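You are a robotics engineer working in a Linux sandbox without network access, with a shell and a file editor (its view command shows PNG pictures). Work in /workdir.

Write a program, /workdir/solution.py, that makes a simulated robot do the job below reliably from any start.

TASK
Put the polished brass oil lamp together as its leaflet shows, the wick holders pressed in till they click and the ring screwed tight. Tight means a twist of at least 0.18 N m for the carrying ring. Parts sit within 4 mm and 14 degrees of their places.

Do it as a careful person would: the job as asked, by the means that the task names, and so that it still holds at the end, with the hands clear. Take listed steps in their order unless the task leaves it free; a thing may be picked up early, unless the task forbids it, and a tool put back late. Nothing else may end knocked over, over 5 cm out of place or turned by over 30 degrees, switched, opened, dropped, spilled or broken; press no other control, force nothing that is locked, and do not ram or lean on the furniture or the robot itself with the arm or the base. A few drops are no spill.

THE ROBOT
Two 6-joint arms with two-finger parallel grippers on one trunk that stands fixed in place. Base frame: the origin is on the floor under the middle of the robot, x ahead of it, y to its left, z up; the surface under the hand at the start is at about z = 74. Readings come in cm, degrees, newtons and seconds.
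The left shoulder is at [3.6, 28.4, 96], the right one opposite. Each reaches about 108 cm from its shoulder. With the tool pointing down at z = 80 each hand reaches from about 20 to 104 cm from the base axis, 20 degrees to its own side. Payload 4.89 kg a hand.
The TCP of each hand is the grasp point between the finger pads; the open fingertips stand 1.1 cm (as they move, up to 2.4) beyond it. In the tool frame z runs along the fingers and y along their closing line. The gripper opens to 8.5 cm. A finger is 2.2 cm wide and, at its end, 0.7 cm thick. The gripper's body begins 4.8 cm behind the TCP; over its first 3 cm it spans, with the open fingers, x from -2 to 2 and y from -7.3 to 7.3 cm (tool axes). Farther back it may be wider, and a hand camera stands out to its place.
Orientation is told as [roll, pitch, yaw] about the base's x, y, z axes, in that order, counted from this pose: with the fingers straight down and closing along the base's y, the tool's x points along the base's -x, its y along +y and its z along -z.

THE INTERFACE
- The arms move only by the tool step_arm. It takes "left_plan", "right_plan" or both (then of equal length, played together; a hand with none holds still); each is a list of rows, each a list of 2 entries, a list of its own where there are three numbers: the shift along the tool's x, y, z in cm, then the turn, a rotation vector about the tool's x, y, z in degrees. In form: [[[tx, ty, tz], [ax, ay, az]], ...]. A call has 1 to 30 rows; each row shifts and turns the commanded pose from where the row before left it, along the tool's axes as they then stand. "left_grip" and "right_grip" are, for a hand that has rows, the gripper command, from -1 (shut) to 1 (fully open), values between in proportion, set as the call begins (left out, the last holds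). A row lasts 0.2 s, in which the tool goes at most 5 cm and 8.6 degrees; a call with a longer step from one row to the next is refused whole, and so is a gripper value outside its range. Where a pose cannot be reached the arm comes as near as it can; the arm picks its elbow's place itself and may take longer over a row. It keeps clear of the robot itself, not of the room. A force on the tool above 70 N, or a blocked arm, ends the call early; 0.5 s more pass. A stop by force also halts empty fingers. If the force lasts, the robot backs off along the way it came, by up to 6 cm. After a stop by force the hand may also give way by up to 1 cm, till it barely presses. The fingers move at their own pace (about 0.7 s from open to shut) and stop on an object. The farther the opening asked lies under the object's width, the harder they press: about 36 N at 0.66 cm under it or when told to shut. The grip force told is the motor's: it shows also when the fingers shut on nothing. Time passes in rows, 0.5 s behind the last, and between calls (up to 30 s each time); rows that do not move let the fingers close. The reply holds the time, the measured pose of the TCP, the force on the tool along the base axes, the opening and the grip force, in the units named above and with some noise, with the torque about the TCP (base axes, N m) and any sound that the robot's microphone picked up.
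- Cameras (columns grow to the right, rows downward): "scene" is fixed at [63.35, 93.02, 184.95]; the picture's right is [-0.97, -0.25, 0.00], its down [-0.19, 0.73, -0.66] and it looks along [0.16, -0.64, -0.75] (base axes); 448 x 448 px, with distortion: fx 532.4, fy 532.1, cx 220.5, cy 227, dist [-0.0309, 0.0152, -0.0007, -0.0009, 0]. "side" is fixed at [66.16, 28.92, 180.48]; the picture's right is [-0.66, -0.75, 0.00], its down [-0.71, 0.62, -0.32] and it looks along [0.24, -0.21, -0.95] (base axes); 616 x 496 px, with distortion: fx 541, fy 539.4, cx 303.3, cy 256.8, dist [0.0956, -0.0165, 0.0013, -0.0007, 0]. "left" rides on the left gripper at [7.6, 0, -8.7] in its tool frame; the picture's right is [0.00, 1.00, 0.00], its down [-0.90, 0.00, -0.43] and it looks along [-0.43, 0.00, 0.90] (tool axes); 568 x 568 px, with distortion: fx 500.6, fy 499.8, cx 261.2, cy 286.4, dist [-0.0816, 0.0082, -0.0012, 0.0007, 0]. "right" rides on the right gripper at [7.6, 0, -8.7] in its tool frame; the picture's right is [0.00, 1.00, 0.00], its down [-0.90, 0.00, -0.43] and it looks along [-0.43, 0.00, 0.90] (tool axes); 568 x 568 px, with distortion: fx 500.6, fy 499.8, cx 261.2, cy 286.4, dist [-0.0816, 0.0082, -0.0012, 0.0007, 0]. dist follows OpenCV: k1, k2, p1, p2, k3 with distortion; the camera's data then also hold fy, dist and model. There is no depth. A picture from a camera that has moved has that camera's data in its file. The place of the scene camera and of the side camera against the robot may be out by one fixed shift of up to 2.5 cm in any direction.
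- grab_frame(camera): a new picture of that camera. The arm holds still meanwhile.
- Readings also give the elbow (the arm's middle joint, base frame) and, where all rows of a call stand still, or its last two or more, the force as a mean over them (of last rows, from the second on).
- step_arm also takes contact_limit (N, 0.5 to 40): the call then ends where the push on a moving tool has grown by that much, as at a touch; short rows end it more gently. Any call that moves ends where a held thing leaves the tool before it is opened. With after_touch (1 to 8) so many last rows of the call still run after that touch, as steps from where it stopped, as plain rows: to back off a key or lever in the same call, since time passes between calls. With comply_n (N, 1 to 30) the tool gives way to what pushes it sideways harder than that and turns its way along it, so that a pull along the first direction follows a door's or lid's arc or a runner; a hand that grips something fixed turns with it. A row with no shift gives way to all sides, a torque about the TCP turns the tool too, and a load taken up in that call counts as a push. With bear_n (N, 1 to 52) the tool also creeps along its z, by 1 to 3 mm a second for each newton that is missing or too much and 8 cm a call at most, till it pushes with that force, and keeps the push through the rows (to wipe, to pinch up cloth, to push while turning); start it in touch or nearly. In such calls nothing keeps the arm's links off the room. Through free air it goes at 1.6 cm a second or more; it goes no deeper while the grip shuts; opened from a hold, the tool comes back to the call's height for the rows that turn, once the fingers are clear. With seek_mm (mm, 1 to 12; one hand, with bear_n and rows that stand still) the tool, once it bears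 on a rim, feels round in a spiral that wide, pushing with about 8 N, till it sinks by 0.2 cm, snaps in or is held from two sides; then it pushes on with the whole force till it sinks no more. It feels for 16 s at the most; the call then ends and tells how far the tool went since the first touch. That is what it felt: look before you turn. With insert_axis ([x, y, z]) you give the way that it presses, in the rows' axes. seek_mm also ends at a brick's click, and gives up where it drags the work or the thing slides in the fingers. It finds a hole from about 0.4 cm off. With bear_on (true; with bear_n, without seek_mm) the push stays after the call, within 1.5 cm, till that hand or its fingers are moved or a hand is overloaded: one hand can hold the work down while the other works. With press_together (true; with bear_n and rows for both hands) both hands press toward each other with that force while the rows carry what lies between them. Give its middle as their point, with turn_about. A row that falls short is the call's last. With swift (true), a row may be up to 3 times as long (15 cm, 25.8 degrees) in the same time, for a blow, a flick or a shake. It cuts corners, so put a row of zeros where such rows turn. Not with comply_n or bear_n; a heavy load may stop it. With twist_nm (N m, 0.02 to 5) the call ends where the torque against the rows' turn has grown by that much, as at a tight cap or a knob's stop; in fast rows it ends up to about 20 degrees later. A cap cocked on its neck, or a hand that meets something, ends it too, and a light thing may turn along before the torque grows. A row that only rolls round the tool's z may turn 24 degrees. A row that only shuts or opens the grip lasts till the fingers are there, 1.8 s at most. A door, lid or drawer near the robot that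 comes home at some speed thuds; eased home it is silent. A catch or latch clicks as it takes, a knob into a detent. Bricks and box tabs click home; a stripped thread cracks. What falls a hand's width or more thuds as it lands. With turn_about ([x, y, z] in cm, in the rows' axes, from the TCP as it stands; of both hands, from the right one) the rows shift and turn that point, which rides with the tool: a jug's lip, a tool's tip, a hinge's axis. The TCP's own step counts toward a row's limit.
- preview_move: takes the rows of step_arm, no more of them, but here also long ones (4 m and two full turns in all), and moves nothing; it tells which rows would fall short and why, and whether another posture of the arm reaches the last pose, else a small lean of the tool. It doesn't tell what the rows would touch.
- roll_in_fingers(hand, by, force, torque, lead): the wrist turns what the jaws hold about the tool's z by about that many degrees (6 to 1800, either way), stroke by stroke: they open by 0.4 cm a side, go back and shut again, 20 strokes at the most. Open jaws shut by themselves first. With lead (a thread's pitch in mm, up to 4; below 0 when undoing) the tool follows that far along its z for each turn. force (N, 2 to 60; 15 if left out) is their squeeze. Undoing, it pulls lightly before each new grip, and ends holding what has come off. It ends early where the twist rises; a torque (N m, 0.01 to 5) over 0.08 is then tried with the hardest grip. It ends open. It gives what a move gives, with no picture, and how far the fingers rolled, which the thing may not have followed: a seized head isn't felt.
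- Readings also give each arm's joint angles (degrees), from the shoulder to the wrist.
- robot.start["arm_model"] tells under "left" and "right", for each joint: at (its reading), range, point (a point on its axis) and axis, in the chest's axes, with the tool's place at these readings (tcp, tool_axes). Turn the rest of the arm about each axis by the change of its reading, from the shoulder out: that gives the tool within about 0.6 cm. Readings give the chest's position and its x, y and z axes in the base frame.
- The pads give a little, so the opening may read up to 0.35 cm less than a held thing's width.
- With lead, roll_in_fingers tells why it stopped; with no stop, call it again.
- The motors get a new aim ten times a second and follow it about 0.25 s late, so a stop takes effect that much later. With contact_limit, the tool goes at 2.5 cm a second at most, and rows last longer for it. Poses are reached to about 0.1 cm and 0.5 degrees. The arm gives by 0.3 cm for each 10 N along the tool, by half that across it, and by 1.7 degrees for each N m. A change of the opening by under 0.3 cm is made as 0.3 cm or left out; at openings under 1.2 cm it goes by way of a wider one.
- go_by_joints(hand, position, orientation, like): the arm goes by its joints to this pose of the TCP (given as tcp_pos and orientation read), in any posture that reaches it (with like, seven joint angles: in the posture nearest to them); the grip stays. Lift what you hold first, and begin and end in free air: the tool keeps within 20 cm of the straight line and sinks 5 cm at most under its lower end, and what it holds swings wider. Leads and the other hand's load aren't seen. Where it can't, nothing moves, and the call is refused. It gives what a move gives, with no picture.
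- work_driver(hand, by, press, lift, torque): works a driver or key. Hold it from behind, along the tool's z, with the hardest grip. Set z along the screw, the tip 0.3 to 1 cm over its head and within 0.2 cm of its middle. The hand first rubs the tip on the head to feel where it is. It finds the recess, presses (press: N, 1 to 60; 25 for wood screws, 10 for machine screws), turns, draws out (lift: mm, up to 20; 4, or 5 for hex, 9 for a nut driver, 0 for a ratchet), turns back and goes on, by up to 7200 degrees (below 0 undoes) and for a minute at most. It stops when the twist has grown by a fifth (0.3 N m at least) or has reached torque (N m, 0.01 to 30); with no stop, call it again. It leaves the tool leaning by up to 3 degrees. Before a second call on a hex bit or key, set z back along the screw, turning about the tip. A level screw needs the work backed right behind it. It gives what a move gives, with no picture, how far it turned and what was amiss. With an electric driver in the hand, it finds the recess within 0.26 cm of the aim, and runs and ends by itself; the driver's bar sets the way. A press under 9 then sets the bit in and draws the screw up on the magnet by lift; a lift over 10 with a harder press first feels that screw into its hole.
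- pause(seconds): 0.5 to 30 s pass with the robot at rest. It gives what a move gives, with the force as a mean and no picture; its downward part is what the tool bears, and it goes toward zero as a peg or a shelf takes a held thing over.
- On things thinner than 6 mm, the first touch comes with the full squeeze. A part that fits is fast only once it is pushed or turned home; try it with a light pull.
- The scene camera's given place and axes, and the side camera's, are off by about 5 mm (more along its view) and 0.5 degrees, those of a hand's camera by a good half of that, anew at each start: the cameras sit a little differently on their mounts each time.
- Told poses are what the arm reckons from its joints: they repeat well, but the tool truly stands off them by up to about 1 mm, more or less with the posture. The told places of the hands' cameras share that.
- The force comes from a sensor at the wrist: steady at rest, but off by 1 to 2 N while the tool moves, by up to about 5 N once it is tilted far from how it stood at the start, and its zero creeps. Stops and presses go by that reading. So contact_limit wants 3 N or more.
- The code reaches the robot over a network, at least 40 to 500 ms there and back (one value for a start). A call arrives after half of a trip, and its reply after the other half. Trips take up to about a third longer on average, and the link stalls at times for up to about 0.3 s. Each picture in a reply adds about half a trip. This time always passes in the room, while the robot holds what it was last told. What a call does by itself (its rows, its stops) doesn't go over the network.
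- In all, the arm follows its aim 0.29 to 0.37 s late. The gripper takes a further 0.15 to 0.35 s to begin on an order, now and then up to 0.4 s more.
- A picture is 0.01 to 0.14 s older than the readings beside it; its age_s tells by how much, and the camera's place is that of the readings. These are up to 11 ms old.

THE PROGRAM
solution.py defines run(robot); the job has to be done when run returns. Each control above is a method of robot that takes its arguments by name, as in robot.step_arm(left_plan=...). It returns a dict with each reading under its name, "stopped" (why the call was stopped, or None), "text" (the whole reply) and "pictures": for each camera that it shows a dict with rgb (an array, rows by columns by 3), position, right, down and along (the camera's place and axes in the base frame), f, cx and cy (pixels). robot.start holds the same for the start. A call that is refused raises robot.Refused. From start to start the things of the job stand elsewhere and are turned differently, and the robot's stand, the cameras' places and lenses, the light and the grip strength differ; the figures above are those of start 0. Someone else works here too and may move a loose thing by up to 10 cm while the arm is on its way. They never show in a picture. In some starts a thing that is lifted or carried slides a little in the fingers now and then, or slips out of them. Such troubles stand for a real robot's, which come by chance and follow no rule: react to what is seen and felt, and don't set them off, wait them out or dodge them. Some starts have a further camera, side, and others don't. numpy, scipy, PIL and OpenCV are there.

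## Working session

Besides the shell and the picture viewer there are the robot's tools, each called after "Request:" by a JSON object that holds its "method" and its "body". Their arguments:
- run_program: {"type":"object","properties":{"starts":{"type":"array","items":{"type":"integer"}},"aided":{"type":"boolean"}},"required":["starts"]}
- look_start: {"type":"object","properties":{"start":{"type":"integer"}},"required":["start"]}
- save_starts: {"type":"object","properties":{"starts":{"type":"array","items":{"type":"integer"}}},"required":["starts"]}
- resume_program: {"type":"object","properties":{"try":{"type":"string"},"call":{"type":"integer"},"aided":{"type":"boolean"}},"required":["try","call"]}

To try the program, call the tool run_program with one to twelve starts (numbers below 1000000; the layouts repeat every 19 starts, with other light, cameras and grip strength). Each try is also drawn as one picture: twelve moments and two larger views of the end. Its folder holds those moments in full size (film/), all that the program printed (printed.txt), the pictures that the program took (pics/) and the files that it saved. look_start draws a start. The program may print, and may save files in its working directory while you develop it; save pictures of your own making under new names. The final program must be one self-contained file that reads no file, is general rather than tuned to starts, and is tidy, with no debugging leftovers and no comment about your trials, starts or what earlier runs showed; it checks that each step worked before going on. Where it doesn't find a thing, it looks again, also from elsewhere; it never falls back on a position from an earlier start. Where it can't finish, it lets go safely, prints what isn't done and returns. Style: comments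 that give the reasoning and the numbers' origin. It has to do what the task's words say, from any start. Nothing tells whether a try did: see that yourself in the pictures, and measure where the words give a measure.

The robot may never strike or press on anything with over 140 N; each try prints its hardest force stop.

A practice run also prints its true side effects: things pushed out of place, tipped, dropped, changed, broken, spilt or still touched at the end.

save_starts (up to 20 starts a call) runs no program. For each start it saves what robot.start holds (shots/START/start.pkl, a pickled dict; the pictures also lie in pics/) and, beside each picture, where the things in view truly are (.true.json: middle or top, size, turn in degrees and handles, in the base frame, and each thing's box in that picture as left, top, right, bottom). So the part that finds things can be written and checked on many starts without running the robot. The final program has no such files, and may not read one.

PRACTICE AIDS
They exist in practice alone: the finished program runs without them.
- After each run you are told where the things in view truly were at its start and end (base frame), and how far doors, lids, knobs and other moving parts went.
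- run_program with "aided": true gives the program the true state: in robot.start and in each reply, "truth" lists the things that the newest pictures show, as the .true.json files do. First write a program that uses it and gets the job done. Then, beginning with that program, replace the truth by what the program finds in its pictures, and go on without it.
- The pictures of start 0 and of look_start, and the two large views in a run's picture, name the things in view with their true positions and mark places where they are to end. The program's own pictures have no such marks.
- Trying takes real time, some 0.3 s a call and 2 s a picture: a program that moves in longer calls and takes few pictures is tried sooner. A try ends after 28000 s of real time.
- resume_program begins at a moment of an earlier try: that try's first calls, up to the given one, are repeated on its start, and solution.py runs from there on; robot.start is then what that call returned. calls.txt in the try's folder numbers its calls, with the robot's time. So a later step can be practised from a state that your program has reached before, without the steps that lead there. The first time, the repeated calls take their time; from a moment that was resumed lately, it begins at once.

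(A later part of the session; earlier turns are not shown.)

Request:
{"method": "run_program", "body": {"starts": [207,208,209,210,212,213,214,215,216,217,218,219], "aided": true}}

```text
start 207: the program ran to its end; ended at 1172 s after 540 calls; force stops 0; side effects: none; picture: runs/041_start207/film.png
truly, at the start (base frame, cm): baluster middle [64.2, 20.0, 76.3], turned 56.0 degrees; drip pan middle [84.5, 44.2, 74.9], turned 88.0 degrees; shade bracket middle [72.7, 39.6, 74.7], turned -102.0 degrees; oil font middle [77.2, -10.0, 75.8], turned -141.0 degrees; font lid middle [66.8, 9.8, 76.1], turned -173.0 degrees; lamp shade middle [85.0, -29.2, 78.6], turned -90.0 degrees; lamp shade middle [85.0, -34.8, 78.6], turned -90.0 degrees; wick holder middle [74.2, 16.3, 74.7], turned 132.0 degrees; wick holder middle [84.0, -40.6, 74.7], turned 0.0 degrees; wick holder middle [62.9, -1.2, 74.7], turned -78.0 degrees; wick holder middle [61.3, -22.1, 74.7], turned -127.0 degrees; carrying ring middle [72.6, -22.4, 74.9], turned -33.0 degrees; lamp foot middle [81.0, 5.0, 83.5], turned -90.0 degrees
truly, at the end (base frame, cm): baluster middle [80.9, 5.0, 78.9], turned 57.0 degrees; drip pan middle [81.0, 5.0, 82.1], turned 74.0 degrees; shade bracket middle [80.9, 5.0, 83.7], turned -88.0 degrees; oil font middle [81.0, 5.0, 86.2], turned -178.0 degrees; font lid middle [80.9, 5.0, 90.1], turned -168.0 degrees; lamp shade middle [80.7, 12.6, 87.4], turned -87.0 degrees; lamp shade middle [81.3, -2.5, 87.4], turned -88.0 degrees; wick holder middle [85.1, 1.1, 88.6], turned -133.0 degrees; wick holder middle [77.1, 0.8, 88.6], turned 160.0 degrees; wick holder middle [84.8, 9.1, 88.5], turned 133.0 degrees; wick holder middle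 [76.8, 8.8, 88.5], turned -155.0 degrees; carrying ring middle [81.0, 5.0, 94.9], turned 53.0 degrees
378 wick holder: stopped in row 6 (left hand): the held thing left the tool; the commanded pose is now the measured one
533 all on, t = 1152.5

start 208: the program ran to its end; ended at 1128 s after 487 calls; force stops 0; side effects: none; picture: runs/041_start208/film.png
truly, at the start (base frame, cm): baluster middle [77.2, 21.7, 76.3], turned 152.0 degrees; drip pan middle [90.5, 23.8, 74.9], turned -56.0 degrees; shade bracket middle [83.8, 45.9, 74.7], turned -67.0 degrees; oil font middle [95.2, -14.8, 75.8], turned 67.0 degrees; font lid middle [69.0, 30.8, 76.1], turned -67.0 degrees; lamp shade middle [90.0, -29.2, 78.6], turned -90.0 degrees; lamp shade middle [90.0, -34.8, 78.6], turned -90.0 degrees; wick holder middle [76.1, -0.2, 74.7], turned 38.0 degrees; wick holder middle [68.6, 8.8, 74.7], turned -64.0 degrees; wick holder middle [64.9, -17.7, 74.7], turned 104.0 degrees; wick holder middle [84.1, -31.7, 74.7], turned 156.0 degrees; carrying ring middle [82.2, -23.9, 74.9], turned -77.0 degrees; lamp foot middle [86.0, 5.0, 83.5], turned -90.0 degrees
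truly, at the end (base frame, cm): baluster middle [86.1, 5.0, 78.9], turned 137.0 degrees; drip pan middle [86.1, 5.0, 82.1], turned -69.0 degrees; shade bracket middle [86.0, 5.0, 83.7], turned -89.0 degrees; oil font middle [86.0, 5.0, 86.2], turned 90.0 degrees; font lid middle [86.1, 5.1, 90.1], turned -85.0 degrees; lamp shade middle [86.0, 12.6, 87.4], turned -89.0 degrees; lamp shade middle [86.1, -2.6, 87.4], turned -89.0 degrees; wick holder middle [82.0, 1.0, 88.5], turned -173.0 degrees; wick holder middle [90.0, 9.0, 88.6], turned 135.0 degrees; wick holder middle [90.0, 1.0, 88.6], turned -136.0 degrees; wick holder middle [82.0, 9.0, 88.6], turned -180.0 degrees; carrying ring middle [86.1, 5.1, 94.9], turned 55.0 degrees
480 all on, t = 1107.3

start 209: the program ran to its end; ended at 311 s after 130 calls; force stops 4, the hardest at 400 N; side effects: none; picture: runs/041_start209/film.png
truly, at the start (base frame, cm): baluster middle [75.8, 8.1, 76.3], turned -89.0 degrees; drip pan middle [87.3, 26.9, 74.9], turned 92.0 degrees; shade bracket middle [88.2, 45.2, 74.7], turned 58.0 degrees; oil font middle [92.2, -17.6, 75.8], turned -51.0 degrees; font lid middle [77.5, 40.2, 76.1], turned 122.0 degrees; lamp shade middle [90.0, -29.2, 78.6], turned -90.0 degrees; lamp shade middle [90.0, -34.8, 78.6], turned -90.0 degrees; wick holder middle [75.7, 19.2, 74.7], turned 57.0 degrees; wick holder middle [79.1, -34.2, 74.7], turned 119.0 degrees; wick holder middle [74.7, 1.5, 74.7], turned -101.0 degrees; wick holder middle [87.9, -6.0, 74.7], turned 154.0 degrees; carrying ring middle [78.0, -24.2, 74.9], turned 113.0 degrees; lamp foot middle [86.0, 5.0, 83.5], turned -90.0 degrees
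truly, at the end (base frame, cm): baluster middle [85.9, 5.0, 78.9], turned -132.0 degrees; drip pan middle [87.3, 26.9, 74.9], turned 92.0 degrees; shade bracket middle [88.2, 45.2, 74.7], turned 58.0 degrees; oil font middle [92.2, -17.6, 75.8], turned -51.0 degrees; font lid middle [77.5, 40.2, 76.1], turned 122.0 degrees; lamp shade middle [90.0, -29.2, 78.6], turned -90.0 degrees; lamp shade middle [90.0, -34.8, 78.6], turned -90.0 degrees; wick holder middle [75.7, 19.2, 74.7], turned 57.0 degrees; wick holder middle [79.1, -34.2, 74.7], turned 119.0 degrees; wick holder middle [74.7, 1.5, 74.7], turned -101.0 degrees; wick holder middle [67.9, 28.0, 74.7], turned 90.0 degrees; carrying ring middle [78.0, -24.2, 74.9], turned 113.0 degrees; lamp foot middle [86.0, 5.0, 83.5], turned -92.0 degrees; oil lamp leaflet middle [117.9, 16.3, 87.3], turned -102.0 degrees
62 baluster: it is not where it was
79 baluster: stopped in row 4 (right hand): the held thing left the tool; the commanded pose is now the measured one
123 baluster: stopped in row 2 (left hand): the force on the tool passed its limit at 88 N (the readings are from after the stop); the commanded pose is now the measured one
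130 drip pan: no free way for the left hand
130 drip pan: no free way for the left hand
130 drip pan: no free way for the left hand
130 drip pan: the left hand is in the way
130 drip pan: no free way for the left hand
130 drip pan: no free way for the left hand
130 drip pan: no free way for the left hand
130 drip pan: no free way for the left hand
130 drip pan: the left hand is in the way
130 drip pan: no free way for the left hand
130 drip pan: the left hand is in the way
130 drip pan: no free way for the left hand
130 drip pan: no free way for the left hand
130 drip pan: no free way for the left hand
130 drip pan: no free way for the left hand
130 drip pan: the left hand is in the way
130 Stopped: the drip pan would not go on. Not done: drip pan, shade bracket, oil font, font lid, carrying ring, wick holder, wick holder, wick holder, wick holder, lamp shade, lamp shade.
130 The left hand is not parked: no free way for the left hand

start 210: the program ran to its end; ended at 1072 s after 484 calls; force stops 0; side effects: none; picture: runs/041_start210/film.png
truly, at the start (base frame, cm): baluster middle [73.5, 24.7, 76.3], turned -8.0 degrees; drip pan middle [89.0, 21.4, 74.9], turned 1.0 degrees; shade bracket middle [85.4, 36.3, 74.7], turned -161.0 degrees; oil font middle [65.3, -0.4, 75.8], turned 92.0 degrees; font lid middle [65.0, 23.9, 76.1], turned -167.0 degrees; lamp shade middle [85.0, -29.2, 78.6], turned -90.0 degrees; lamp shade middle [85.0, -34.8, 78.6], turned -90.0 degrees; wick holder middle [80.1, -5.0, 74.7], turned 43.0 degrees; wick holder middle [62.0, -22.2, 74.7], turned 87.0 degrees; wick holder middle [73.7, -7.0, 74.7], turned -65.0 degrees; wick holder middle [92.2, -19.5, 74.7], turned 153.0 degrees; carrying ring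 middle [82.5, -11.8, 74.9], turned -108.0 degrees; lamp foot middle [81.0, 5.0, 83.5], turned -90.0 degrees
truly, at the end (base frame, cm): baluster middle [81.2, 4.9, 78.9], turned -22.0 degrees; drip pan middle [81.1, 4.9, 82.1], turned -10.0 degrees; shade bracket middle [81.1, 4.9, 83.7], turned 93.0 degrees; oil font middle [81.2, 4.9, 86.2], turned 93.0 degrees; font lid middle [81.2, 4.9, 90.1], turned -179.0 degrees; lamp shade middle [80.6, 12.5, 87.4], turned -86.0 degrees; lamp shade middle [81.6, -2.7, 87.4], turned -87.0 degrees; wick holder middle [76.9, 8.7, 88.5], turned -158.0 degrees; wick holder middle [85.4, 1.2, 88.6], turned -133.0 degrees; wick holder middle [84.9, 9.1, 88.6], turned 134.0 degrees; wick holder middle [77.4, 0.7, 88.6], turned -176.0 degrees; carrying ring middle [81.1, 4.9, 94.9], turned -125.0 degrees
477 all on, t = 1052.7

start 212: the program ran to its end; ended at 1001 s after 467 calls; force stops 0; side effects: none; picture: runs/041_start212/film.png
truly, at the start (base frame, cm): baluster middle [74.9, 33.6, 76.3], turned 36.0 degrees; drip pan middle [92.0, 32.1, 74.9], turned -119.0 degrees; shade bracket middle [62.2, 42.2, 74.7], turned -103.0 degrees; oil font middle [90.4, -13.7, 75.8], turned 15.0 degrees; font lid middle [68.8, 11.0, 76.1], turned 116.0 degrees; lamp shade middle [85.0, -24.2, 78.6], turned -90.0 degrees; lamp shade middle [85.0, -29.8, 78.6], turned -90.0 degrees; wick holder middle [81.0, -15.3, 74.7], turned -15.0 degrees; wick holder middle [75.0, -7.4, 74.7], turned 98.0 degrees; wick holder middle [64.5, -25.0, 74.7], turned 88.0 degrees; wick holder middle [71.6, -4.4, 74.7], turned 91.0 degrees; carrying ring middle [61.0, 21.1, 74.9], turned 68.0 degrees; lamp foot middle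 [81.0, 10.0, 83.5], turned -90.0 degrees
truly, at the end (base frame, cm): baluster middle [81.1, 10.0, 78.9], turned 23.0 degrees; drip pan middle [81.0, 9.9, 82.1], turned -134.0 degrees; shade bracket middle [81.1, 10.0, 83.7], turned -88.0 degrees; oil font middle [81.1, 10.0, 86.2], turned 2.0 degrees; font lid middle [81.0, 10.0, 90.1], turned 117.0 degrees; lamp shade middle [81.4, 2.3, 87.4], turned -88.0 degrees; lamp shade middle [80.8, 17.5, 87.4], turned -88.0 degrees; wick holder middle [85.2, 6.1, 88.6], turned -135.0 degrees; wick holder middle [77.2, 5.8, 88.6], turned -148.0 degrees; wick holder middle [77.0, 13.8, 88.5], turned -150.0 degrees; wick holder middle [84.9, 14.1, 88.6], turned 135.0 degrees; carrying ring middle [81.1, 10.0, 94.9], turned 55.0 degrees
460 all on, t = 981.6

start 213: the program ran to its end; ended at 1027 s after 483 calls; force stops 0; side effects: none; picture: runs/041_start213/film.png
truly, at the start (base frame, cm): baluster middle [68.1, 51.3, 76.3], turned 77.0 degrees; drip pan middle [91.7, 33.3, 74.9], turned 171.0 degrees; shade bracket middle [90.9, 46.2, 74.7], turned -19.0 degrees; oil font middle [82.3, -2.9, 75.8], turned -6.0 degrees; font lid middle [82.0, 59.5, 76.1], turned 147.0 degrees; lamp shade middle [85.0, -19.2, 78.6], turned -90.0 degrees; lamp shade middle [85.0, -24.8, 78.6], turned -90.0 degrees; wick holder middle [92.9, -1.1, 74.7], turned -120.0 degrees; wick holder middle [64.8, 21.6, 74.7], turned -14.0 degrees; wick holder middle [79.2, -12.4, 74.7], turned -61.0 degrees; wick holder middle [61.8, -11.7, 74.7], turned -158.0 degrees; carrying ring middle [66.6, 4.8, 74.9], turned -161.0 degrees; lamp foot middle [81.0, 15.0, 83.5], turned -90.0 degrees
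truly, at the end (base frame, cm): baluster middle [81.1, 14.9, 78.9], turned 37.0 degrees; drip pan middle [81.1, 15.0, 82.1], turned 157.0 degrees; shade bracket middle [81.1, 15.0, 83.7], turned -88.0 degrees; oil font middle [81.1, 15.0, 86.2], turned 1.0 degrees; font lid middle [81.0, 15.0, 90.1], turned 107.0 degrees; lamp shade middle [80.8, 22.6, 87.4], turned -89.0 degrees; lamp shade middle [81.2, 7.4, 87.4], turned -88.0 degrees; wick holder middle [77.0, 18.9, 88.5], turned -149.0 degrees; wick holder middle [85.2, 11.1, 88.6], turned -134.0 degrees; wick holder middle [77.2, 10.9, 88.5], turned -133.0 degrees; wick holder middle [85.0, 19.1, 88.5], turned 125.0 degrees; carrying ring middle [81.0, 14.9, 94.9], turned -129.0 degrees
308 wick holder: stopped in row 5 (left hand): the held thing left the tool; the commanded pose is now the measured one
476 all on, t = 1004.8

start 214: the program ran to its end; ended at 1114 s after 511 calls; force stops 0; side effects: none; picture: runs/041_start214/film.png
truly, at the start (base frame, cm): baluster middle [65.6, 25.1, 76.3], turned 5.0 degrees; drip pan middle [78.6, 27.1, 74.9], turned 49.0 degrees; shade bracket middle [71.4, 40.3, 74.7], turned 179.0 degrees; oil font middle [87.2, -4.7, 75.8], turned 22.0 degrees; font lid middle [64.0, 18.3, 76.1], turned -77.0 degrees; lamp shade middle [85.0, -24.2, 78.6], turned -90.0 degrees; lamp shade middle [85.0, -29.8, 78.6], turned -90.0 degrees; wick holder middle [97.0, -22.3, 74.7], turned -156.0 degrees; wick holder middle [61.8, -7.6, 74.7], turned 136.0 degrees; wick holder middle [83.9, -15.2, 74.7], turned 128.0 degrees; wick holder middle [92.5, -33.8, 74.7], turned -13.0 degrees; carrying ring middle [94.6, 19.4, 74.9], turned 152.0 degrees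; lamp foot middle [81.0, 10.0, 83.5], turned -90.0 degrees
truly, at the end (base frame, cm): baluster middle [81.1, 10.0, 78.9], turned 9.0 degrees; drip pan middle [81.0, 9.9, 82.1], turned 35.0 degrees; shade bracket middle [81.0, 9.9, 83.7], turned 92.0 degrees; oil font middle [81.0, 9.9, 86.2], turned 2.0 degrees; font lid middle [81.0, 10.0, 90.1], turned -85.0 degrees; lamp shade middle [81.2, 2.3, 87.4], turned -87.0 degrees; lamp shade middle [80.7, 17.5, 87.4], turned -88.0 degrees; wick holder middle [76.9, 13.8, 88.5], turned -149.0 degrees; wick holder middle [85.2, 6.1, 88.6], turned -132.0 degrees; wick holder middle [84.9, 14.1, 88.6], turned 128.0 degrees; wick holder middle [77.2, 5.8, 88.6], turned 163.0 degrees; carrying ring middle [81.0, 10.0, 94.9], turned 56.0 degrees
93 shade bracket: stopped in row 5 (left hand): the held thing left the tool; the commanded pose is now the measured one
504 all on, t = 1095.0

start 215: the program ran to its end; ended at 1224 s after 598 calls; force stops 0; side effects: wj wick1 on the floor; picture: runs/041_start215/film.png
truly, at the start (base frame, cm): baluster middle [91.8, 9.4, 76.3], turned 120.0 degrees; drip pan middle [73.6, 24.1, 74.9], turned -105.0 degrees; shade bracket middle [91.6, 40.7, 74.7], turned -91.0 degrees; oil font middle [72.1, -41.0, 75.8], turned 161.0 degrees; font lid middle [101.7, 26.9, 76.1], turned -119.0 degrees; lamp shade middle [85.0, -29.2, 78.6], turned -90.0 degrees; lamp shade middle [85.0, -34.8, 78.6], turned -90.0 degrees; wick holder middle [67.4, -5.1, 74.7], turned -52.0 degrees; wick holder middle [61.8, -16.7, 74.7], turned 31.0 degrees; wick holder middle [82.8, -13.8, 74.7], turned -91.0 degrees; wick holder middle [67.1, 5.9, 74.7], turned -17.0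 degrees; carrying ring middle [82.8, -6.6, 74.9], turned 139.0 degrees; lamp foot middle [81.0, 5.0, 83.5], turned -90.0 degrees
truly, at the end (base frame, cm): baluster middle [81.1, 5.0, 78.9], turned 125.0 degrees; drip pan middle [81.0, 4.9, 82.1], turned -120.0 degrees; shade bracket middle [81.0, 5.0, 83.7], turned 92.0 degrees; oil font middle [81.0, 5.0, 86.2], turned -178.0 degrees; font lid middle [80.9, 5.0, 90.1], turned -136.0 degrees; lamp shade middle [85.0, -29.2, 78.6], turned -90.0 degrees; lamp shade middle [85.0, -34.8, 78.6], turned -90.0 degrees; wick holder middle [85.1, 1.1, 88.6], turned -139.0 degrees; wick holder middle [-93.6, -84.7, 0.8], turned 113.0 degrees; wick holder middle [77.1, 0.9, 88.5], turned -175.0 degrees; wick holder middle [84.9, 9.1, 88.6], turned 131.0 degrees; carrying ring middle [81.0, 5.0, 94.9], turned 54.0 degrees
204 carrying ring: stopped in row 5 (left hand): the held thing left the tool; the commanded pose is now the measured one
351 wick holder: stopped in row 5 (right hand): the held thing left the tool; the commanded pose is now the measured one
596 Stopped: the wick holder is nowhere to be seen. Not done: wick holder, lamp shade, lamp shade.

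start 216: the program ran to its end; ended at 1180 s after 544 calls; force stops 0; side effects: none; picture: runs/041_start216/film.png
truly, at the start (base frame, cm): baluster middle [96.9, 49.1, 76.3], turned -29.0 degrees; drip pan middle [83.6, 36.2, 74.9], turned -9.0 degrees; shade bracket middle [61.2, 33.2, 74.7], turned 92.0 degrees; oil font middle [86.6, -10.3, 75.8], turned -100.0 degrees; font lid middle [69.4, 38.6, 76.1], turned -97.0 degrees; lamp shade middle [85.0, -24.2, 78.6], turned -90.0 degrees; lamp shade middle [85.0, -29.8, 78.6], turned -90.0 degrees; wick holder middle [70.7, 11.7, 74.7], turned -90.0 degrees; wick holder middle [67.9, 4.4, 74.7], turned 127.0 degrees; wick holder middle [74.7, -25.8, 74.7], turned 135.0 degrees; wick holder middle [75.2, 0.3, 74.7], turned 158.0 degrees; carrying ring middle [65.8, -29.2, 74.9], turned 6.0 degrees; lamp foot middle [81.0, 10.0, 83.5], turned -90.0 degrees
truly, at the end (base frame, cm): baluster middle [81.2, 10.0, 78.9], turned -59.0 degrees; drip pan middle [81.1, 10.1, 82.1], turned -23.0 degrees; shade bracket middle [81.1, 10.0, 83.7], turned 91.0 degrees; oil font middle [81.1, 10.0, 86.2], turned -89.0 degrees; font lid middle [81.2, 10.0, 90.1], turned -126.0 degrees; lamp shade middle [81.2, 2.4, 87.4], turned -89.0 degrees; lamp shade middle [81.0, 17.6, 87.4], turned -89.0 degrees; wick holder middle [77.2, 5.9, 88.6], turned 173.0 degrees; wick holder middle [85.2, 6.1, 88.6], turned -140.0 degrees; wick holder middle [85.1, 14.1, 88.6], turned 134.0 degrees; wick holder middle [77.1, 13.9, 88.5], turned -142.0 degrees; carrying ring middle [81.1, 10.0, 94.9], turned 52.0 degrees
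120 oil font: stopped in row 5 (left hand): the held thing left the tool; the commanded pose is now the measured one
191 carrying ring: stopped in row 6 (right hand): the held thing left the tool; the commanded pose is now the measured one
537 all on, t = 1161.8

start 217: the program ran to its end; ended at 1220 s after 497 calls; force stops 0; side effects: none; picture: runs/041_start217/film.png
truly, at the start (base frame, cm): baluster middle [67.8, 26.6, 76.3], turned -121.0 degrees; drip pan middle [85.6, 25.8, 74.9], turned -89.0 degrees; shade bracket middle [86.9, 38.0, 74.7], turned 172.0 degrees; oil font middle [88.4, -6.6, 75.8], turned -32.0 degrees; font lid middle [62.2, 43.8, 76.1], turned 164.0 degrees; lamp shade middle [85.0, -24.2, 78.6], turned -90.0 degrees; lamp shade middle [85.0, -29.8, 78.6], turned -90.0 degrees; wick holder middle [92.7, 7.9, 74.7], turned 2.0 degrees; wick holder middle [77.4, -38.9, 74.7], turned 151.0 degrees; wick holder middle [84.2, -17.6, 74.7], turned -143.0 degrees; wick holder middle [70.8, 0.0, 74.7], turned 158.0 degrees; carrying ring middle [70.9, -30.8, 74.9], turned -41.0 degrees; lamp foot middle [81.0, 10.0, 83.5], turned -90.0 degrees
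truly, at the end (base frame, cm): baluster middle [81.0, 10.0, 78.9], turned -133.0 degrees; drip pan middle [81.0, 10.0, 82.1], turned -104.0 degrees; shade bracket middle [81.0, 10.0, 83.7], turned 92.0 degrees; oil font middle [81.0, 10.0, 86.2], turned 2.0 degrees; font lid middle [81.0, 9.9, 90.1], turned 133.0 degrees; lamp shade middle [81.2, 2.4, 87.4], turned -87.0 degrees; lamp shade middle [80.7, 17.6, 87.4], turned -88.0 degrees; wick holder middle [84.9, 14.1, 88.6], turned 143.0 degrees; wick holder middle [77.1, 5.9, 88.6], turned 179.0 degrees; wick holder middle [76.9, 13.9, 88.5], turned -158.0 degrees; wick holder middle [85.1, 6.1, 88.6], turned -134.0 degrees; carrying ring middle [81.0, 10.0, 94.9], turned 56.0 degrees
490 all on, t = 1198.3

start 218: the program ran to its end; ended at 971 s after 474 calls; force stops 0; side effects: none; picture: runs/041_start218/film.png
truly, at the start (base frame, cm): baluster middle [66.4, 6.3, 76.3], turned -85.0 degrees; drip pan middle [95.8, 34.8, 74.9], turned -135.0 degrees; shade bracket middle [72.2, 46.9, 74.7], turned -179.0 degrees; oil font middle [81.1, -12.3, 75.8], turned 59.0 degrees; font lid middle [66.7, 28.6, 76.1], turned -176.0 degrees; lamp shade middle [85.0, -29.2, 78.6], turned -90.0 degrees; lamp shade middle [85.0, -34.8, 78.6], turned -90.0 degrees; wick holder middle [69.8, 13.8, 74.7], turned -12.0 degrees; wick holder middle [64.6, -5.3, 74.7], turned -109.0 degrees; wick holder middle [93.2, -30.8, 74.7], turned 37.0 degrees; wick holder middle [63.2, -31.9, 74.7], turned -128.0 degrees; carrying ring middle [84.3, 20.8, 74.9], turned 160.0 degrees; lamp foot middle [81.0, 5.0, 83.5], turned -90.0 degrees
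truly, at the end (base frame, cm): baluster middle [80.9, 5.0, 78.9], turned -83.0 degrees; drip pan middle [80.9, 5.0, 82.1], turned -148.0 degrees; shade bracket middle [80.9, 4.9, 83.7], turned 92.0 degrees; oil font middle [80.9, 4.9, 86.2], turned 92.0 degrees; font lid middle [80.8, 4.9, 90.1], turned 175.0 degrees; lamp shade middle [80.6, 12.5, 87.4], turned -88.0 degrees; lamp shade middle [81.3, -2.7, 87.4], turned -88.0 degrees; wick holder middle [84.8, 9.1, 88.6], turned 131.0 degrees; wick holder middle [77.0, 0.8, 88.6], turned 152.0 degrees; wick holder middle [76.8, 8.8, 88.5], turned -154.0 degrees; wick holder middle [85.0, 1.1, 88.6], turned -134.0 degrees; carrying ring middle [81.0, 5.0, 94.9], turned 56.0 degrees
67 drip pan: it is not where it was
467 all on, t = 952.3

start 219: the program ran to its end; ended at 1164 s after 545 calls; force stops 0; side effects: none; picture: runs/041_start219/film.png
truly, at the start (base frame, cm): baluster middle [70.4, 12.2, 76.3], turned 93.0 degrees; drip pan middle [89.0, 31.6, 74.9], turned -65.0 degrees; shade bracket middle [90.3, 55.3, 74.7], turned 70.0 degrees; oil font middle [85.3, -9.4, 75.8], turned -157.0 degrees; font lid middle [73.9, 40.3, 76.1], turned 114.0 degrees; lamp shade middle [90.0, -19.2, 78.6], turned -90.0 degrees; lamp shade middle [90.0, -24.8, 78.6], turned -90.0 degrees; wick holder middle [80.1, -27.8, 74.7], turned -156.0 degrees; wick holder middle [98.9, 9.2, 74.7], turned 17.0 degrees; wick holder middle [66.4, 26.7, 74.7], turned -77.0 degrees; wick holder middle [66.5, -18.9, 74.7], turned 35.0 degrees; carrying ring middle [67.8, -2.0, 74.9], turned 172.0 degrees
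truly, at the end (base frame, cm): baluster middle [86.1, 15.0, 78.9], turned 96.0 degrees; drip pan middle [86.0, 15.0, 82.1], turned -72.0 degrees; shade bracket middle [86.0, 15.0, 83.7], turned -87.0 degrees; oil font middle [86.0, 15.0, 86.2], turned -174.0 degrees; font lid middle [85.9, 15.0, 90.1], turned 89.0 degrees; lamp shade middle [85.5, 22.6, 87.4], turned -87.0 degrees; lamp shade middle [86.3, 7.4, 87.4], turned -86.0 degrees; wick holder middle [82.4, 10.6, 88.6], turned 174.0 degrees; wick holder middle [81.6, 18.6, 88.5], turned -153.0 degrees; wick holder middle [89.5, 19.4, 88.6], turned 138.0 degrees; wick holder middle [90.4, 11.4, 88.6], turned -129.0 degrees; carrying ring middle [86.0, 15.1, 94.9], turned 57.0 degrees
94 drip pan: stopped in row 4 (left hand): the held thing left the tool; the commanded pose is now the measured one
537 all on, t = 1140.7
```

```bash
cd /workdir/dev; cat show.sh; ./show.sh 041_start209 55 131 260
```

```text
#!/bin/bash
# show.sh run from to : log without plain moves
awk -v a=$2 -v b=$3 '{ if ($1 ~ /^[0-9]+$/) n=$1; if (n>=a && n<=b) print }' /workdir/runs/$1/log.txt | grep -v "^[0-9]* [0-9.]* [LR] .* [0-9.]*  *$" | grep -v "seated wick holder\|^[0-9]* picture [a-z]*$" | cut -c1-${4:-210}
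57 138.6 L 10 {'contact_limit': 6} [66.98, 27.98, 76.77] h-0 l7 F [0.9, 1.0, 0.5] [-0.15, 0.12, 0.01] 1.48 stopped in row 10 (left hand): TOUCH 
#   lowered [-0.06  0.    0.03] [-0.1 -0.6  0.4]
#   CARRY baluster left grip 0 h-14 l40 > h-16 l40 0.8 [75.78  8.13 76.3 ] [86.07  4.98 76.59]
62 picture left OFF baluster [-0.52 -6.07  0.  ] tilt +0 true [76.3, 14.2, 76.3] t0 y-88.0
#   seen baluster [0. 0. 0.] [  0. 136.]
# baluster: it is not where it was
65 picture left UNKNOWN baluster [76.3, 14.2, 76.3] t0 y-88.0
#   seated baluster [-0. -0.  0.] 0.04 28
#   detected baluster [76.29 14.26 76.3 ] [0.99]
#   seated baluster [-0.   -0.   -0.06] 0.22 18
#   detected baluster [76.33 14.24 76.3 ] [0.99 0.99]
#   CARRY baluster right grip 0 h45 l40 > h14 l40 0.9 [76.33 14.24 76.3 ] [86.07  4.98 76.59]
#   seen baluster [-0.17 -0.14  0.  ] [  0.97 192.  ]
#   down None [ 0.04  0.05 -0.01]
78 picture right HELD baluster [-0.16 -0.03 -0.04] tilt +0
#   held 3.5 [0.08 0.04 0.03] [-0.39  0.29  0.  ] (0.7165775401069518, 187)
79 190.1 R 10  [75.64, 13.53, 91.32] h45 l40 F [0.8, -1.5, -1.6] [0.28, 0.01, 0.13] 0.0 stopped in row 4 (right hand): the held thing left the tool; the commanded pose is now the measured one 
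# baluster: stopped in row 4 (right hand): the held thing left the tool; the commanded pose is now the measured one
88 picture right UNKNOWN baluster [82.5, 15.5, 75.8] t84 y99.0
#   seated baluster [ 0. -0.  0.] 0.21 28
#   detected baluster [82.49 15.51 75.73] [1.]
#   seated baluster [ 0. -0. -0.] 0.42 12
#   detected baluster [82.48 15.52 75.68] [0.78 0.62]
#   anyhow baluster [82.61 15.52 75.58] 84.24792320329074
#   CARRY baluster left grip 0 h-14 l-20 > h44 l64 2.1 [82.61 15.52 75.58] [86.07  4.98 76.59]
#   seen baluster [-0.1   0.02  0.  ] [  0.84 165.  ]
#   down None [-0.05  0.02  0.04]
100 picture left HELD baluster [-0.01  0.06 -0.14] tilt +0
#   held 3.46 [ 0.05  0.24 -0.01] [-0.86 -0.2  -0.  ] (0.7162162162162162, 222)
104 picture right HELD baluster [ 0.01  0.14 -0.12] tilt +0
#   lined [-0.18 -0.03 -0.07] [ 0.05 -0.08  0.26] [array([-0.3, -1. ,  0.3,  0. ,  0. ,  0. ]), array([ 0.3, -0.3, -1.2,  0. ,  0. , -0.3])] [array([  0.72, 235.  ]), array([  0.99, 197.  ]), array([ 1., 18.]), array([  1., 211.])]
111 265.3 L 27 {'contact_limit': 6} [85.26, 4.34, 83.99] h45 l63 F [6.2, 1.5, -1.5] [-0.06, 0.24, 0.26] 3.46 stopped in row 21 (left hand): TOUCH 
#   lowered [-0.    0.04  4.8 ] [ 2.1 -0.1  0.5]
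#   lowered [-0.02  0.02 -0.02] [-0.9  1.  10.5]
#   seated baluster [-0. -0.  0.] 0.0 0
118 281.8 L 1 {'grip': 1.0} [88.05, 4.19, 89.61] h54 l68 F [13.28, -2.07, -2.47] [2.42, -13.07, -3.08] 6.54 stopped in row 1 (left hand): the force on the tool passed its limit at 374 N (the readings are from after the stop); the commanded pose is now the meas
119 282.9 L 1  [91.73, 6.94, 93.07] h55 l64 F [141.8, 5.74, -65.47] [1.9, -2.81, 5.04] 7.52 stopped in row 1 (left hand): the force on the tool passed its limit at 400 N (the readings are from after the stop); the commanded pose is now the measured one ['stops
120 285.8 L 1  [94.46, 16.95, 93.71] h73 l82 F [13.36, 11.69, -33.12] [0.34, 0.0, 0.78] 6.73 stopped in row 1 (left hand): the force on the tool passed its limit at 393 N (the readings are from after the stop); the commanded pose is now the measured one ['the 
121 287.8 L 1  [94.93, 16.74, 92.67] h73 l82 F [14.02, -1.08, -3.89] [-0.39, 0.26, 1.78] 6.12  ['the left forearm leant on something, up to 35 N', 'stops so far: 3, the hardest at 400 N']
122 289.0 L 1  [94.86, 16.71, 92.79] h73 l82 F [11.3, -1.18, -1.39] [-0.11, 0.18, 0.73] 6.12  ['stops so far: 3, the hardest at 400 N']
123 290.3 L 30  [94.73, 16.63, 92.86] h73 l81 F [7.6, -0.3, -4.7] [0.31, -0.37, 0.77] 5.85 stopped in row 2 (left hand): the force on the tool passed its limit at 88 N (the readings are from after the stop); the commanded pose is now the measured one ['stops s
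# baluster: stopped in row 2 (left hand): the force on the tool passed its limit at 88 N (the readings are from after the stop); the commanded pose is now the measured one
#   seated baluster [-0. -0.  0.] 0.0 0
125 292.0 L 3 {'contact_limit': 8} [94.77, 16.62, 92.95] h73 l81 F [10.1, -1.8, -9.7] [0.63, -0.78, 1.08] 5.85 stopped in row 2 (left hand): TOUCH ['left hand out of reach, approached as far as the arm can: row 1 (row 1: joint 5 at its end (1 is at the shoulde
126 293.6 L 3 {'contact_limit': 8} [94.78, 16.6, 94.52] h74 l80 F [5.0, -1.0, -0.4] [0.1, 0.1, 0.61] 5.85  ['stops so far: 4, the hardest at 400 N']
127 299.6 R 16  [48.03, -52.07, 106.02] h-0 l0 F [1.1, 0.4, -0.2] [-0.06, 0.15, 0.01] 8.51  ['stops so far: 4, the hardest at 400 N']
128 305.7 R 13  [71.49, -19.77, 98.88] h60 l34 F [0.5, -1.5, -0.2] [0.2, 0.04, 0.11] 8.51  ['stops so far: 4, the hardest at 400 N']
#   seated baluster [-0.02  0.01 -0.11] 1.0 30
#   == state baluster at call 129
#   CARRY drip pan left grip 0 h1 l32 > h-16 l32 1.0 [87.31 26.92 74.9 ] [85.89  4.9  81.15]
130 311.3 R 13  [47.92, -52.01, 105.94] h-0 l1 F [0.9, 0.2, 0.2] [-0.03, 0.14, 0.01] 8.51  ['stops so far: 4, the hardest at 400 N']
# drip pan: no free way for the left hand
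#   CARRY drip pan left grip 0 h1 l40 > h-16 l40 1.0 [87.31 26.92 74.9 ] [85.89  4.9  81.15]
# drip pan: no free way for the left hand
#   CARRY drip pan left grip 0 h1 l48 > h-16 l48 1.1 [87.31 26.92 74.9 ] [85.89  4.9  81.15]
# drip pan: no free way for the left hand
#   CARRY drip pan right grip 0 h46 l52 > h29 l52 1.4 [87.31 26.92 74.9 ] [85.89  4.9  81.15]
# drip pan: the left hand is in the way
#   CARRY drip pan left grip 0 h1 l32 > h-16 l32 1.7 [87.31 26.92 74.9 ] [85.89  4.9  81.15]
# drip pan: no free way for the left hand
#   CARRY drip pan left grip 0 h1 l40 > h-16 l40 1.7 [87.31 26.92 74.9 ] [85.89  4.9  81.15]
# drip pan: no free way for the left hand
#   CARRY drip pan left grip 0 h46 l-24 > h89 l-24 1.8 [87.31 26.92 74.9 ] [85.89  4.9  81.15]
# drip pan: no free way for the left hand
#   CARRY drip pan left grip 0 h1 l48 > h-16 l48 1.8 [87.31 26.92 74.9 ] [85.89  4.9  81.15]
# drip pan: no free way for the left hand
#   CARRY drip pan right grip 0 h46 l44 > h14 l44 1.9 [87.31 26.92 74.9 ] [85.89  4.9  81.15]
# drip pan: the left hand is in the way
#   CARRY drip pan left grip 0 h-14 l56 > h-16 l56 2.0 [87.31 26.92 74.9 ] [85.89  4.9  81.15]
# drip pan: no free way for the left hand
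#   CARRY drip pan right grip 0 h46 l52 > h29 l52 2.1 [87.31 26.92 74.9 ] [85.89  4.9  81.15]
# drip pan: the left hand is in the way
#   CARRY drip pan left grip 0 h1 l32 > h-16 l32 2.4 [87.31 26.92 74.9 ] [85.89  4.9  81.15]
# drip pan: no free way for the left hand
#   CARRY drip pan left grip 0 h1 l40 > h-16 l40 2.4 [87.31 26.92 74.9 ] [85.89  4.9  81.15]
# drip pan: no free way for the left hand
#   CARRY drip pan left grip 0 h46 l-24 > h89 l-24 2.5 [87.31 26.92 74.9 ] [85.89  4.9  81.15]
# drip pan: no free way for the left hand
#   CARRY drip pan left grip 0 h1 l48 > h-16 l48 2.5 [87.31 26.92 74.9 ] [85.89  4.9  81.15]
# drip pan: no free way for the left hand
#   CARRY drip pan right grip 0 h46 l44 > h14 l44 2.6 [87.31 26.92 74.9 ] [85.89  4.9  81.15]
# drip pan: the left hand is in the way
#    Traceback (most recent call last):
  File "solution.py", line 2307, in run
    job.mount(steps[0])
    ~~~~~~~~~^^^^^^^^^^
  File "solution.py", line 2396, in mount
    super().mount(kind); DBG.save(kind.name)
    ~~~~~~~~~~~~~^^^^^^
  File "solution.py", line 1878, in mount
    raise Lost(f'the {kind.name} would not go on')
<run_path>.Lost: the drip pan would not go on

# Stopped: the drip pan would not go on. Not done: drip pan, shade bracket, oil font, font lid, carrying ring, wick holder, wick holder, wick holder, wick holder, lamp shade, lamp shade.
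# The left hand is not parked: no free way for the left hand
```

View /workdir/runs/041_start209/film.png

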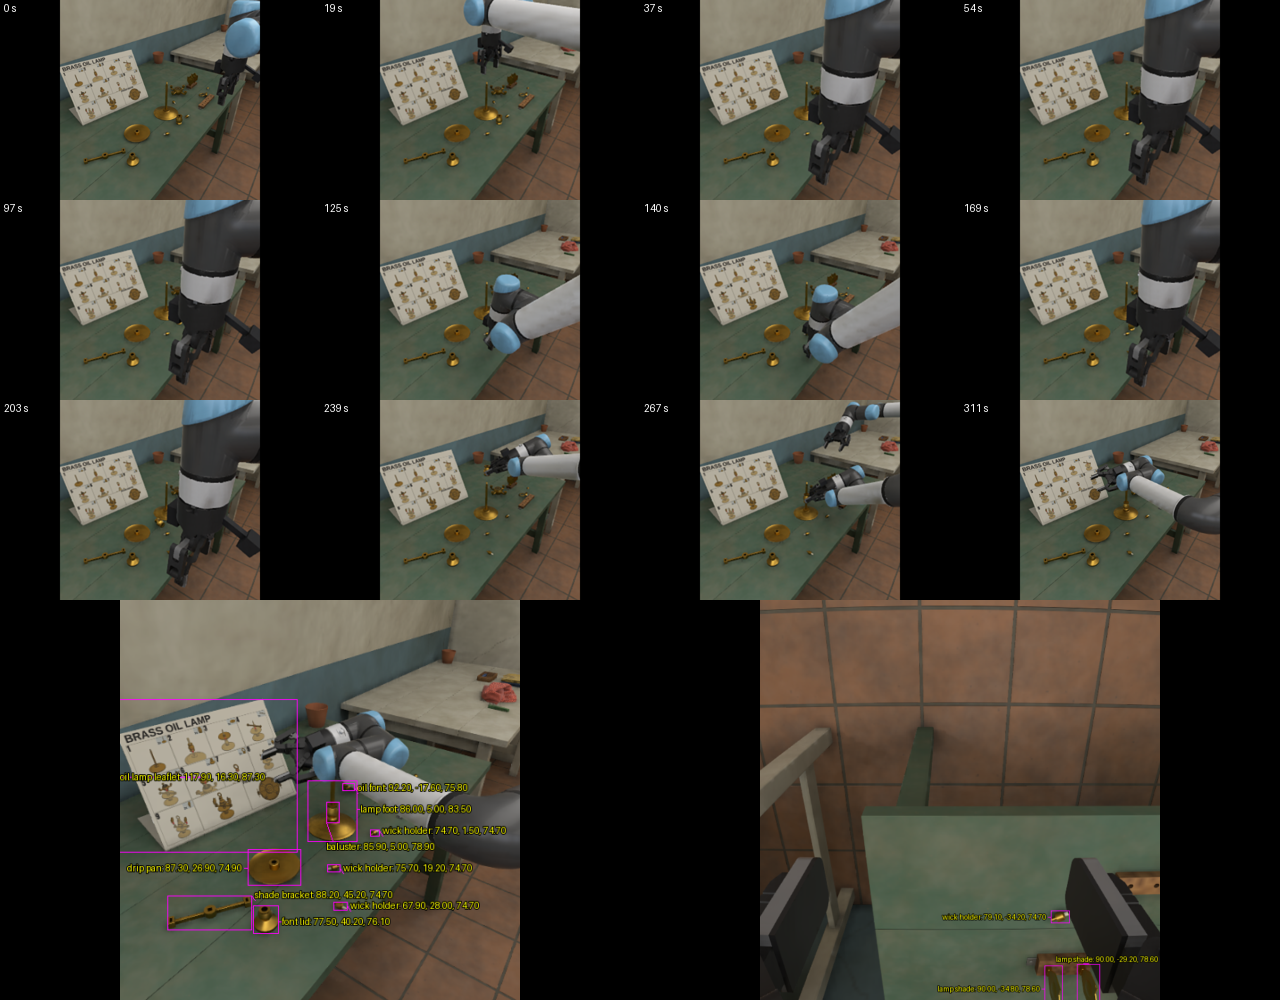

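```bash
cd /workdir/dev; awk '{ if ($1 ~ /^[0-9]+$/) n=$1; if (n>=100 && n<=127) print }' /workdir/runs/041_start209/log.txt | cut -c1-700; sed -n 115,128p /workdir/runs/041_start209/calls.txt | cut -c1-400
```

```text
100 picture left HELD baluster [-0.01  0.06 -0.14] tilt +0
#   held 3.46 [ 0.05  0.24 -0.01] [-0.86 -0.2  -0.  ] (0.7162162162162162, 222)
101 239.4 L 24  [85.41, 4.27, 99.23] h44 l63 F [2.9, 1.1, -1.7] [-0.08, 0.24, 0.11] 3.46  
102 241.7 L 6 {'contact_limit': 6} [85.47, 4.29, 96.24] h44 l63 F [3.2, -0.4, -1.0] [-0.02, 0.3, 0.3] 3.46  
103 246.2 R 16  [86.2, -20.19, 103.82] h90 l49 F [1.3, -3.4, -0.2] [0.32, 0.13, 0.12] 8.51  
104 picture right HELD baluster [ 0.01  0.14 -0.12] tilt +0
105 picture left
#   lined [-0.18 -0.03 -0.07] [ 0.05 -0.08  0.26] [array([-0.3, -1. ,  0.3,  0. ,  0. ,  0. ]), array([ 0.3, -0.3, -1.2,  0. ,  0. , -0.3])] [array([  0.72, 235.  ]), array([  0.99, 197.  ]), array([ 1., 18.]), array([  1., 211.])]
106 249.3 L 4 {'contact_limit': 6} [85.18, 4.26, 96.16] h45 l64 F [3.6, -0.2, -1.6] [0.0, 0.29, 0.3] 3.46  
107 251.1 L 4 {'contact_limit': 6} [85.28, 4.24, 96.17] h44 l63 F [4.0, 1.0, -1.2] [-0.11, 0.35, 0.22] 3.46  
108 253.1 L 5 {'contact_limit': 6} [85.27, 4.36, 96.21] h44 l63 F [3.3, -0.1, -1.9] [0.02, 0.24, 0.26] 3.46  
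109 254.9 L 4 {'contact_limit': 6} [85.24, 4.27, 96.28] h44 l64 F [4.1, 1.6, -2.0] [-0.09, 0.28, 0.18] 3.46  
110 260.2 L 22 {'contact_limit': 6} [85.36, 4.37, 92.99] h45 l64 F [3.6, 0.6, -1.5] [-0.06, 0.29, 0.22] 3.46  
111 265.3 L 27 {'contact_limit': 6} [85.26, 4.34, 83.99] h45 l63 F [6.2, 1.5, -1.5] [-0.06, 0.24, 0.26] 3.46 stopped in row 21 (left hand): TOUCH 
#   lowered [-0.    0.04  4.8 ] [ 2.1 -0.1  0.5]
112 267.1 L 4  [85.26, 4.34, 83.99] h45 l63 F [5.44, 1.68, -1.08] [-0.05, 0.28, 0.22] 3.46  
113 269.9 L 9 {'contact_limit': 11} [85.26, 4.31, 79.88] h44 l63 F [6.7, 1.7, -0.5] [-0.06, 0.29, 0.27] 3.46  
114 273.0 L 11 {'contact_limit': 11} [85.24, 4.32, 79.17] h45 l63 F [3.2, 2.6, 8.5] [-0.05, 0.37, 0.17] 3.46  
#   lowered [-0.02  0.02 -0.02] [-0.9  1.  10.5]
115 275.8 L 1 {'grip': 0.33} [85.24, 4.32, 79.17] h45 l63 F [3.76, 0.78, 1.1] [-0.1, 0.34, 0.25] 5.74  
116 278.6 L 9  [85.33, 4.4, 96.62] h45 l63 F [3.9, 0.0, -0.2] [0.04, 0.24, 0.29] 5.74  
117 picture left
#   seated baluster [-0. -0.  0.] 0.0 0
118 281.8 L 1 {'grip': 1.0} [88.05, 4.19, 89.61] h54 l68 F [13.28, -2.07, -2.47] [2.42, -13.07, -3.08] 6.54 stopped in row 1 (left hand): the force on the tool passed its limit at 374 N (the readings are from after the stop); the commanded pose is now the measured one ['stops so far: 1, the hardest at 374 N']
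119 282.9 L 1  [91.73, 6.94, 93.07] h55 l64 F [141.8, 5.74, -65.47] [1.9, -2.81, 5.04] 7.52 stopped in row 1 (left hand): the force on the tool passed its limit at 400 N (the readings are from after the stop); the commanded pose is now the measured one ['stops so far: 2, the hardest at 400 N']
120 285.8 L 1  [94.46, 16.95, 93.71] h73 l82 F [13.36, 11.69, -33.12] [0.34, 0.0, 0.78] 6.73 stopped in row 1 (left hand): the force on the tool passed its limit at 393 N (the readings are from after the stop); the commanded pose is now the measured one ['the left forearm leant on something, up to 721 N', 'stops so far: 3, the hardest at 400 N']
121 287.8 L 1  [94.93, 16.74, 92.67] h73 l82 F [14.02, -1.08, -3.89] [-0.39, 0.26, 1.78] 6.12  ['the left forearm leant on something, up to 35 N', 'stops so far: 3, the hardest at 400 N']
122 289.0 L 1  [94.86, 16.71, 92.79] h73 l82 F [11.3, -1.18, -1.39] [-0.11, 0.18, 0.73] 6.12  ['stops so far: 3, the hardest at 400 N']
123 290.3 L 30  [94.73, 16.63, 92.86] h73 l81 F [7.6, -0.3, -4.7] [0.31, -0.37, 0.77] 5.85 stopped in row 2 (left hand): the force on the tool passed its limit at 88 N (the readings are from after the stop); the commanded pose is now the measured one ['stops so far: 4, the hardest at 400 N']
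# baluster: stopped in row 2 (left hand): the force on the tool passed its limit at 88 N (the readings are from after the stop); the commanded pose is now the measured one
124 picture left
#   seated baluster [-0. -0.  0.] 0.0 0
125 292.0 L 3 {'contact_limit': 8} [94.77, 16.62, 92.95] h73 l81 F [10.1, -1.8, -9.7] [0.63, -0.78, 1.08] 5.85 stopped in row 2 (left hand): TOUCH ['left hand out of reach, approached as far as the arm can: row 1 (row 1: joint 5 at its end (1 is at the shoulder); short by 0.5 cm and 0.0 degrees)', 'stops so far: 4, the hardest at 400 N']
126 293.6 L 3 {'contact_limit': 8} [94.78, 16.6, 94.52] h74 l80 F [5.0, -1.0, -0.4] [0.1, 0.1, 0.61] 5.85  ['stops so far: 4, the hardest at 400 N']
127 299.6 R 16  [48.03, -52.07, 106.02] h-0 l0 F [1.1, 0.4, -0.2] [-0.06, 0.15, 0.01] 8.51  ['stops so far: 4, the hardest at 400 N']
115 275.8 s step_arm
116 278.6 s step_arm
117 278.9 s grab_frame
118 281.8 s step_arm
119 282.9 s step_arm
120 285.8 s step_arm
121 287.8 s step_arm
122 289.0 s step_arm
123 290.3 s step_arm
124 290.6 s grab_frame
125 292.0 s step_arm
126 293.6 s step_arm
127 299.6 s step_arm
128 305.7 s step_arm
```

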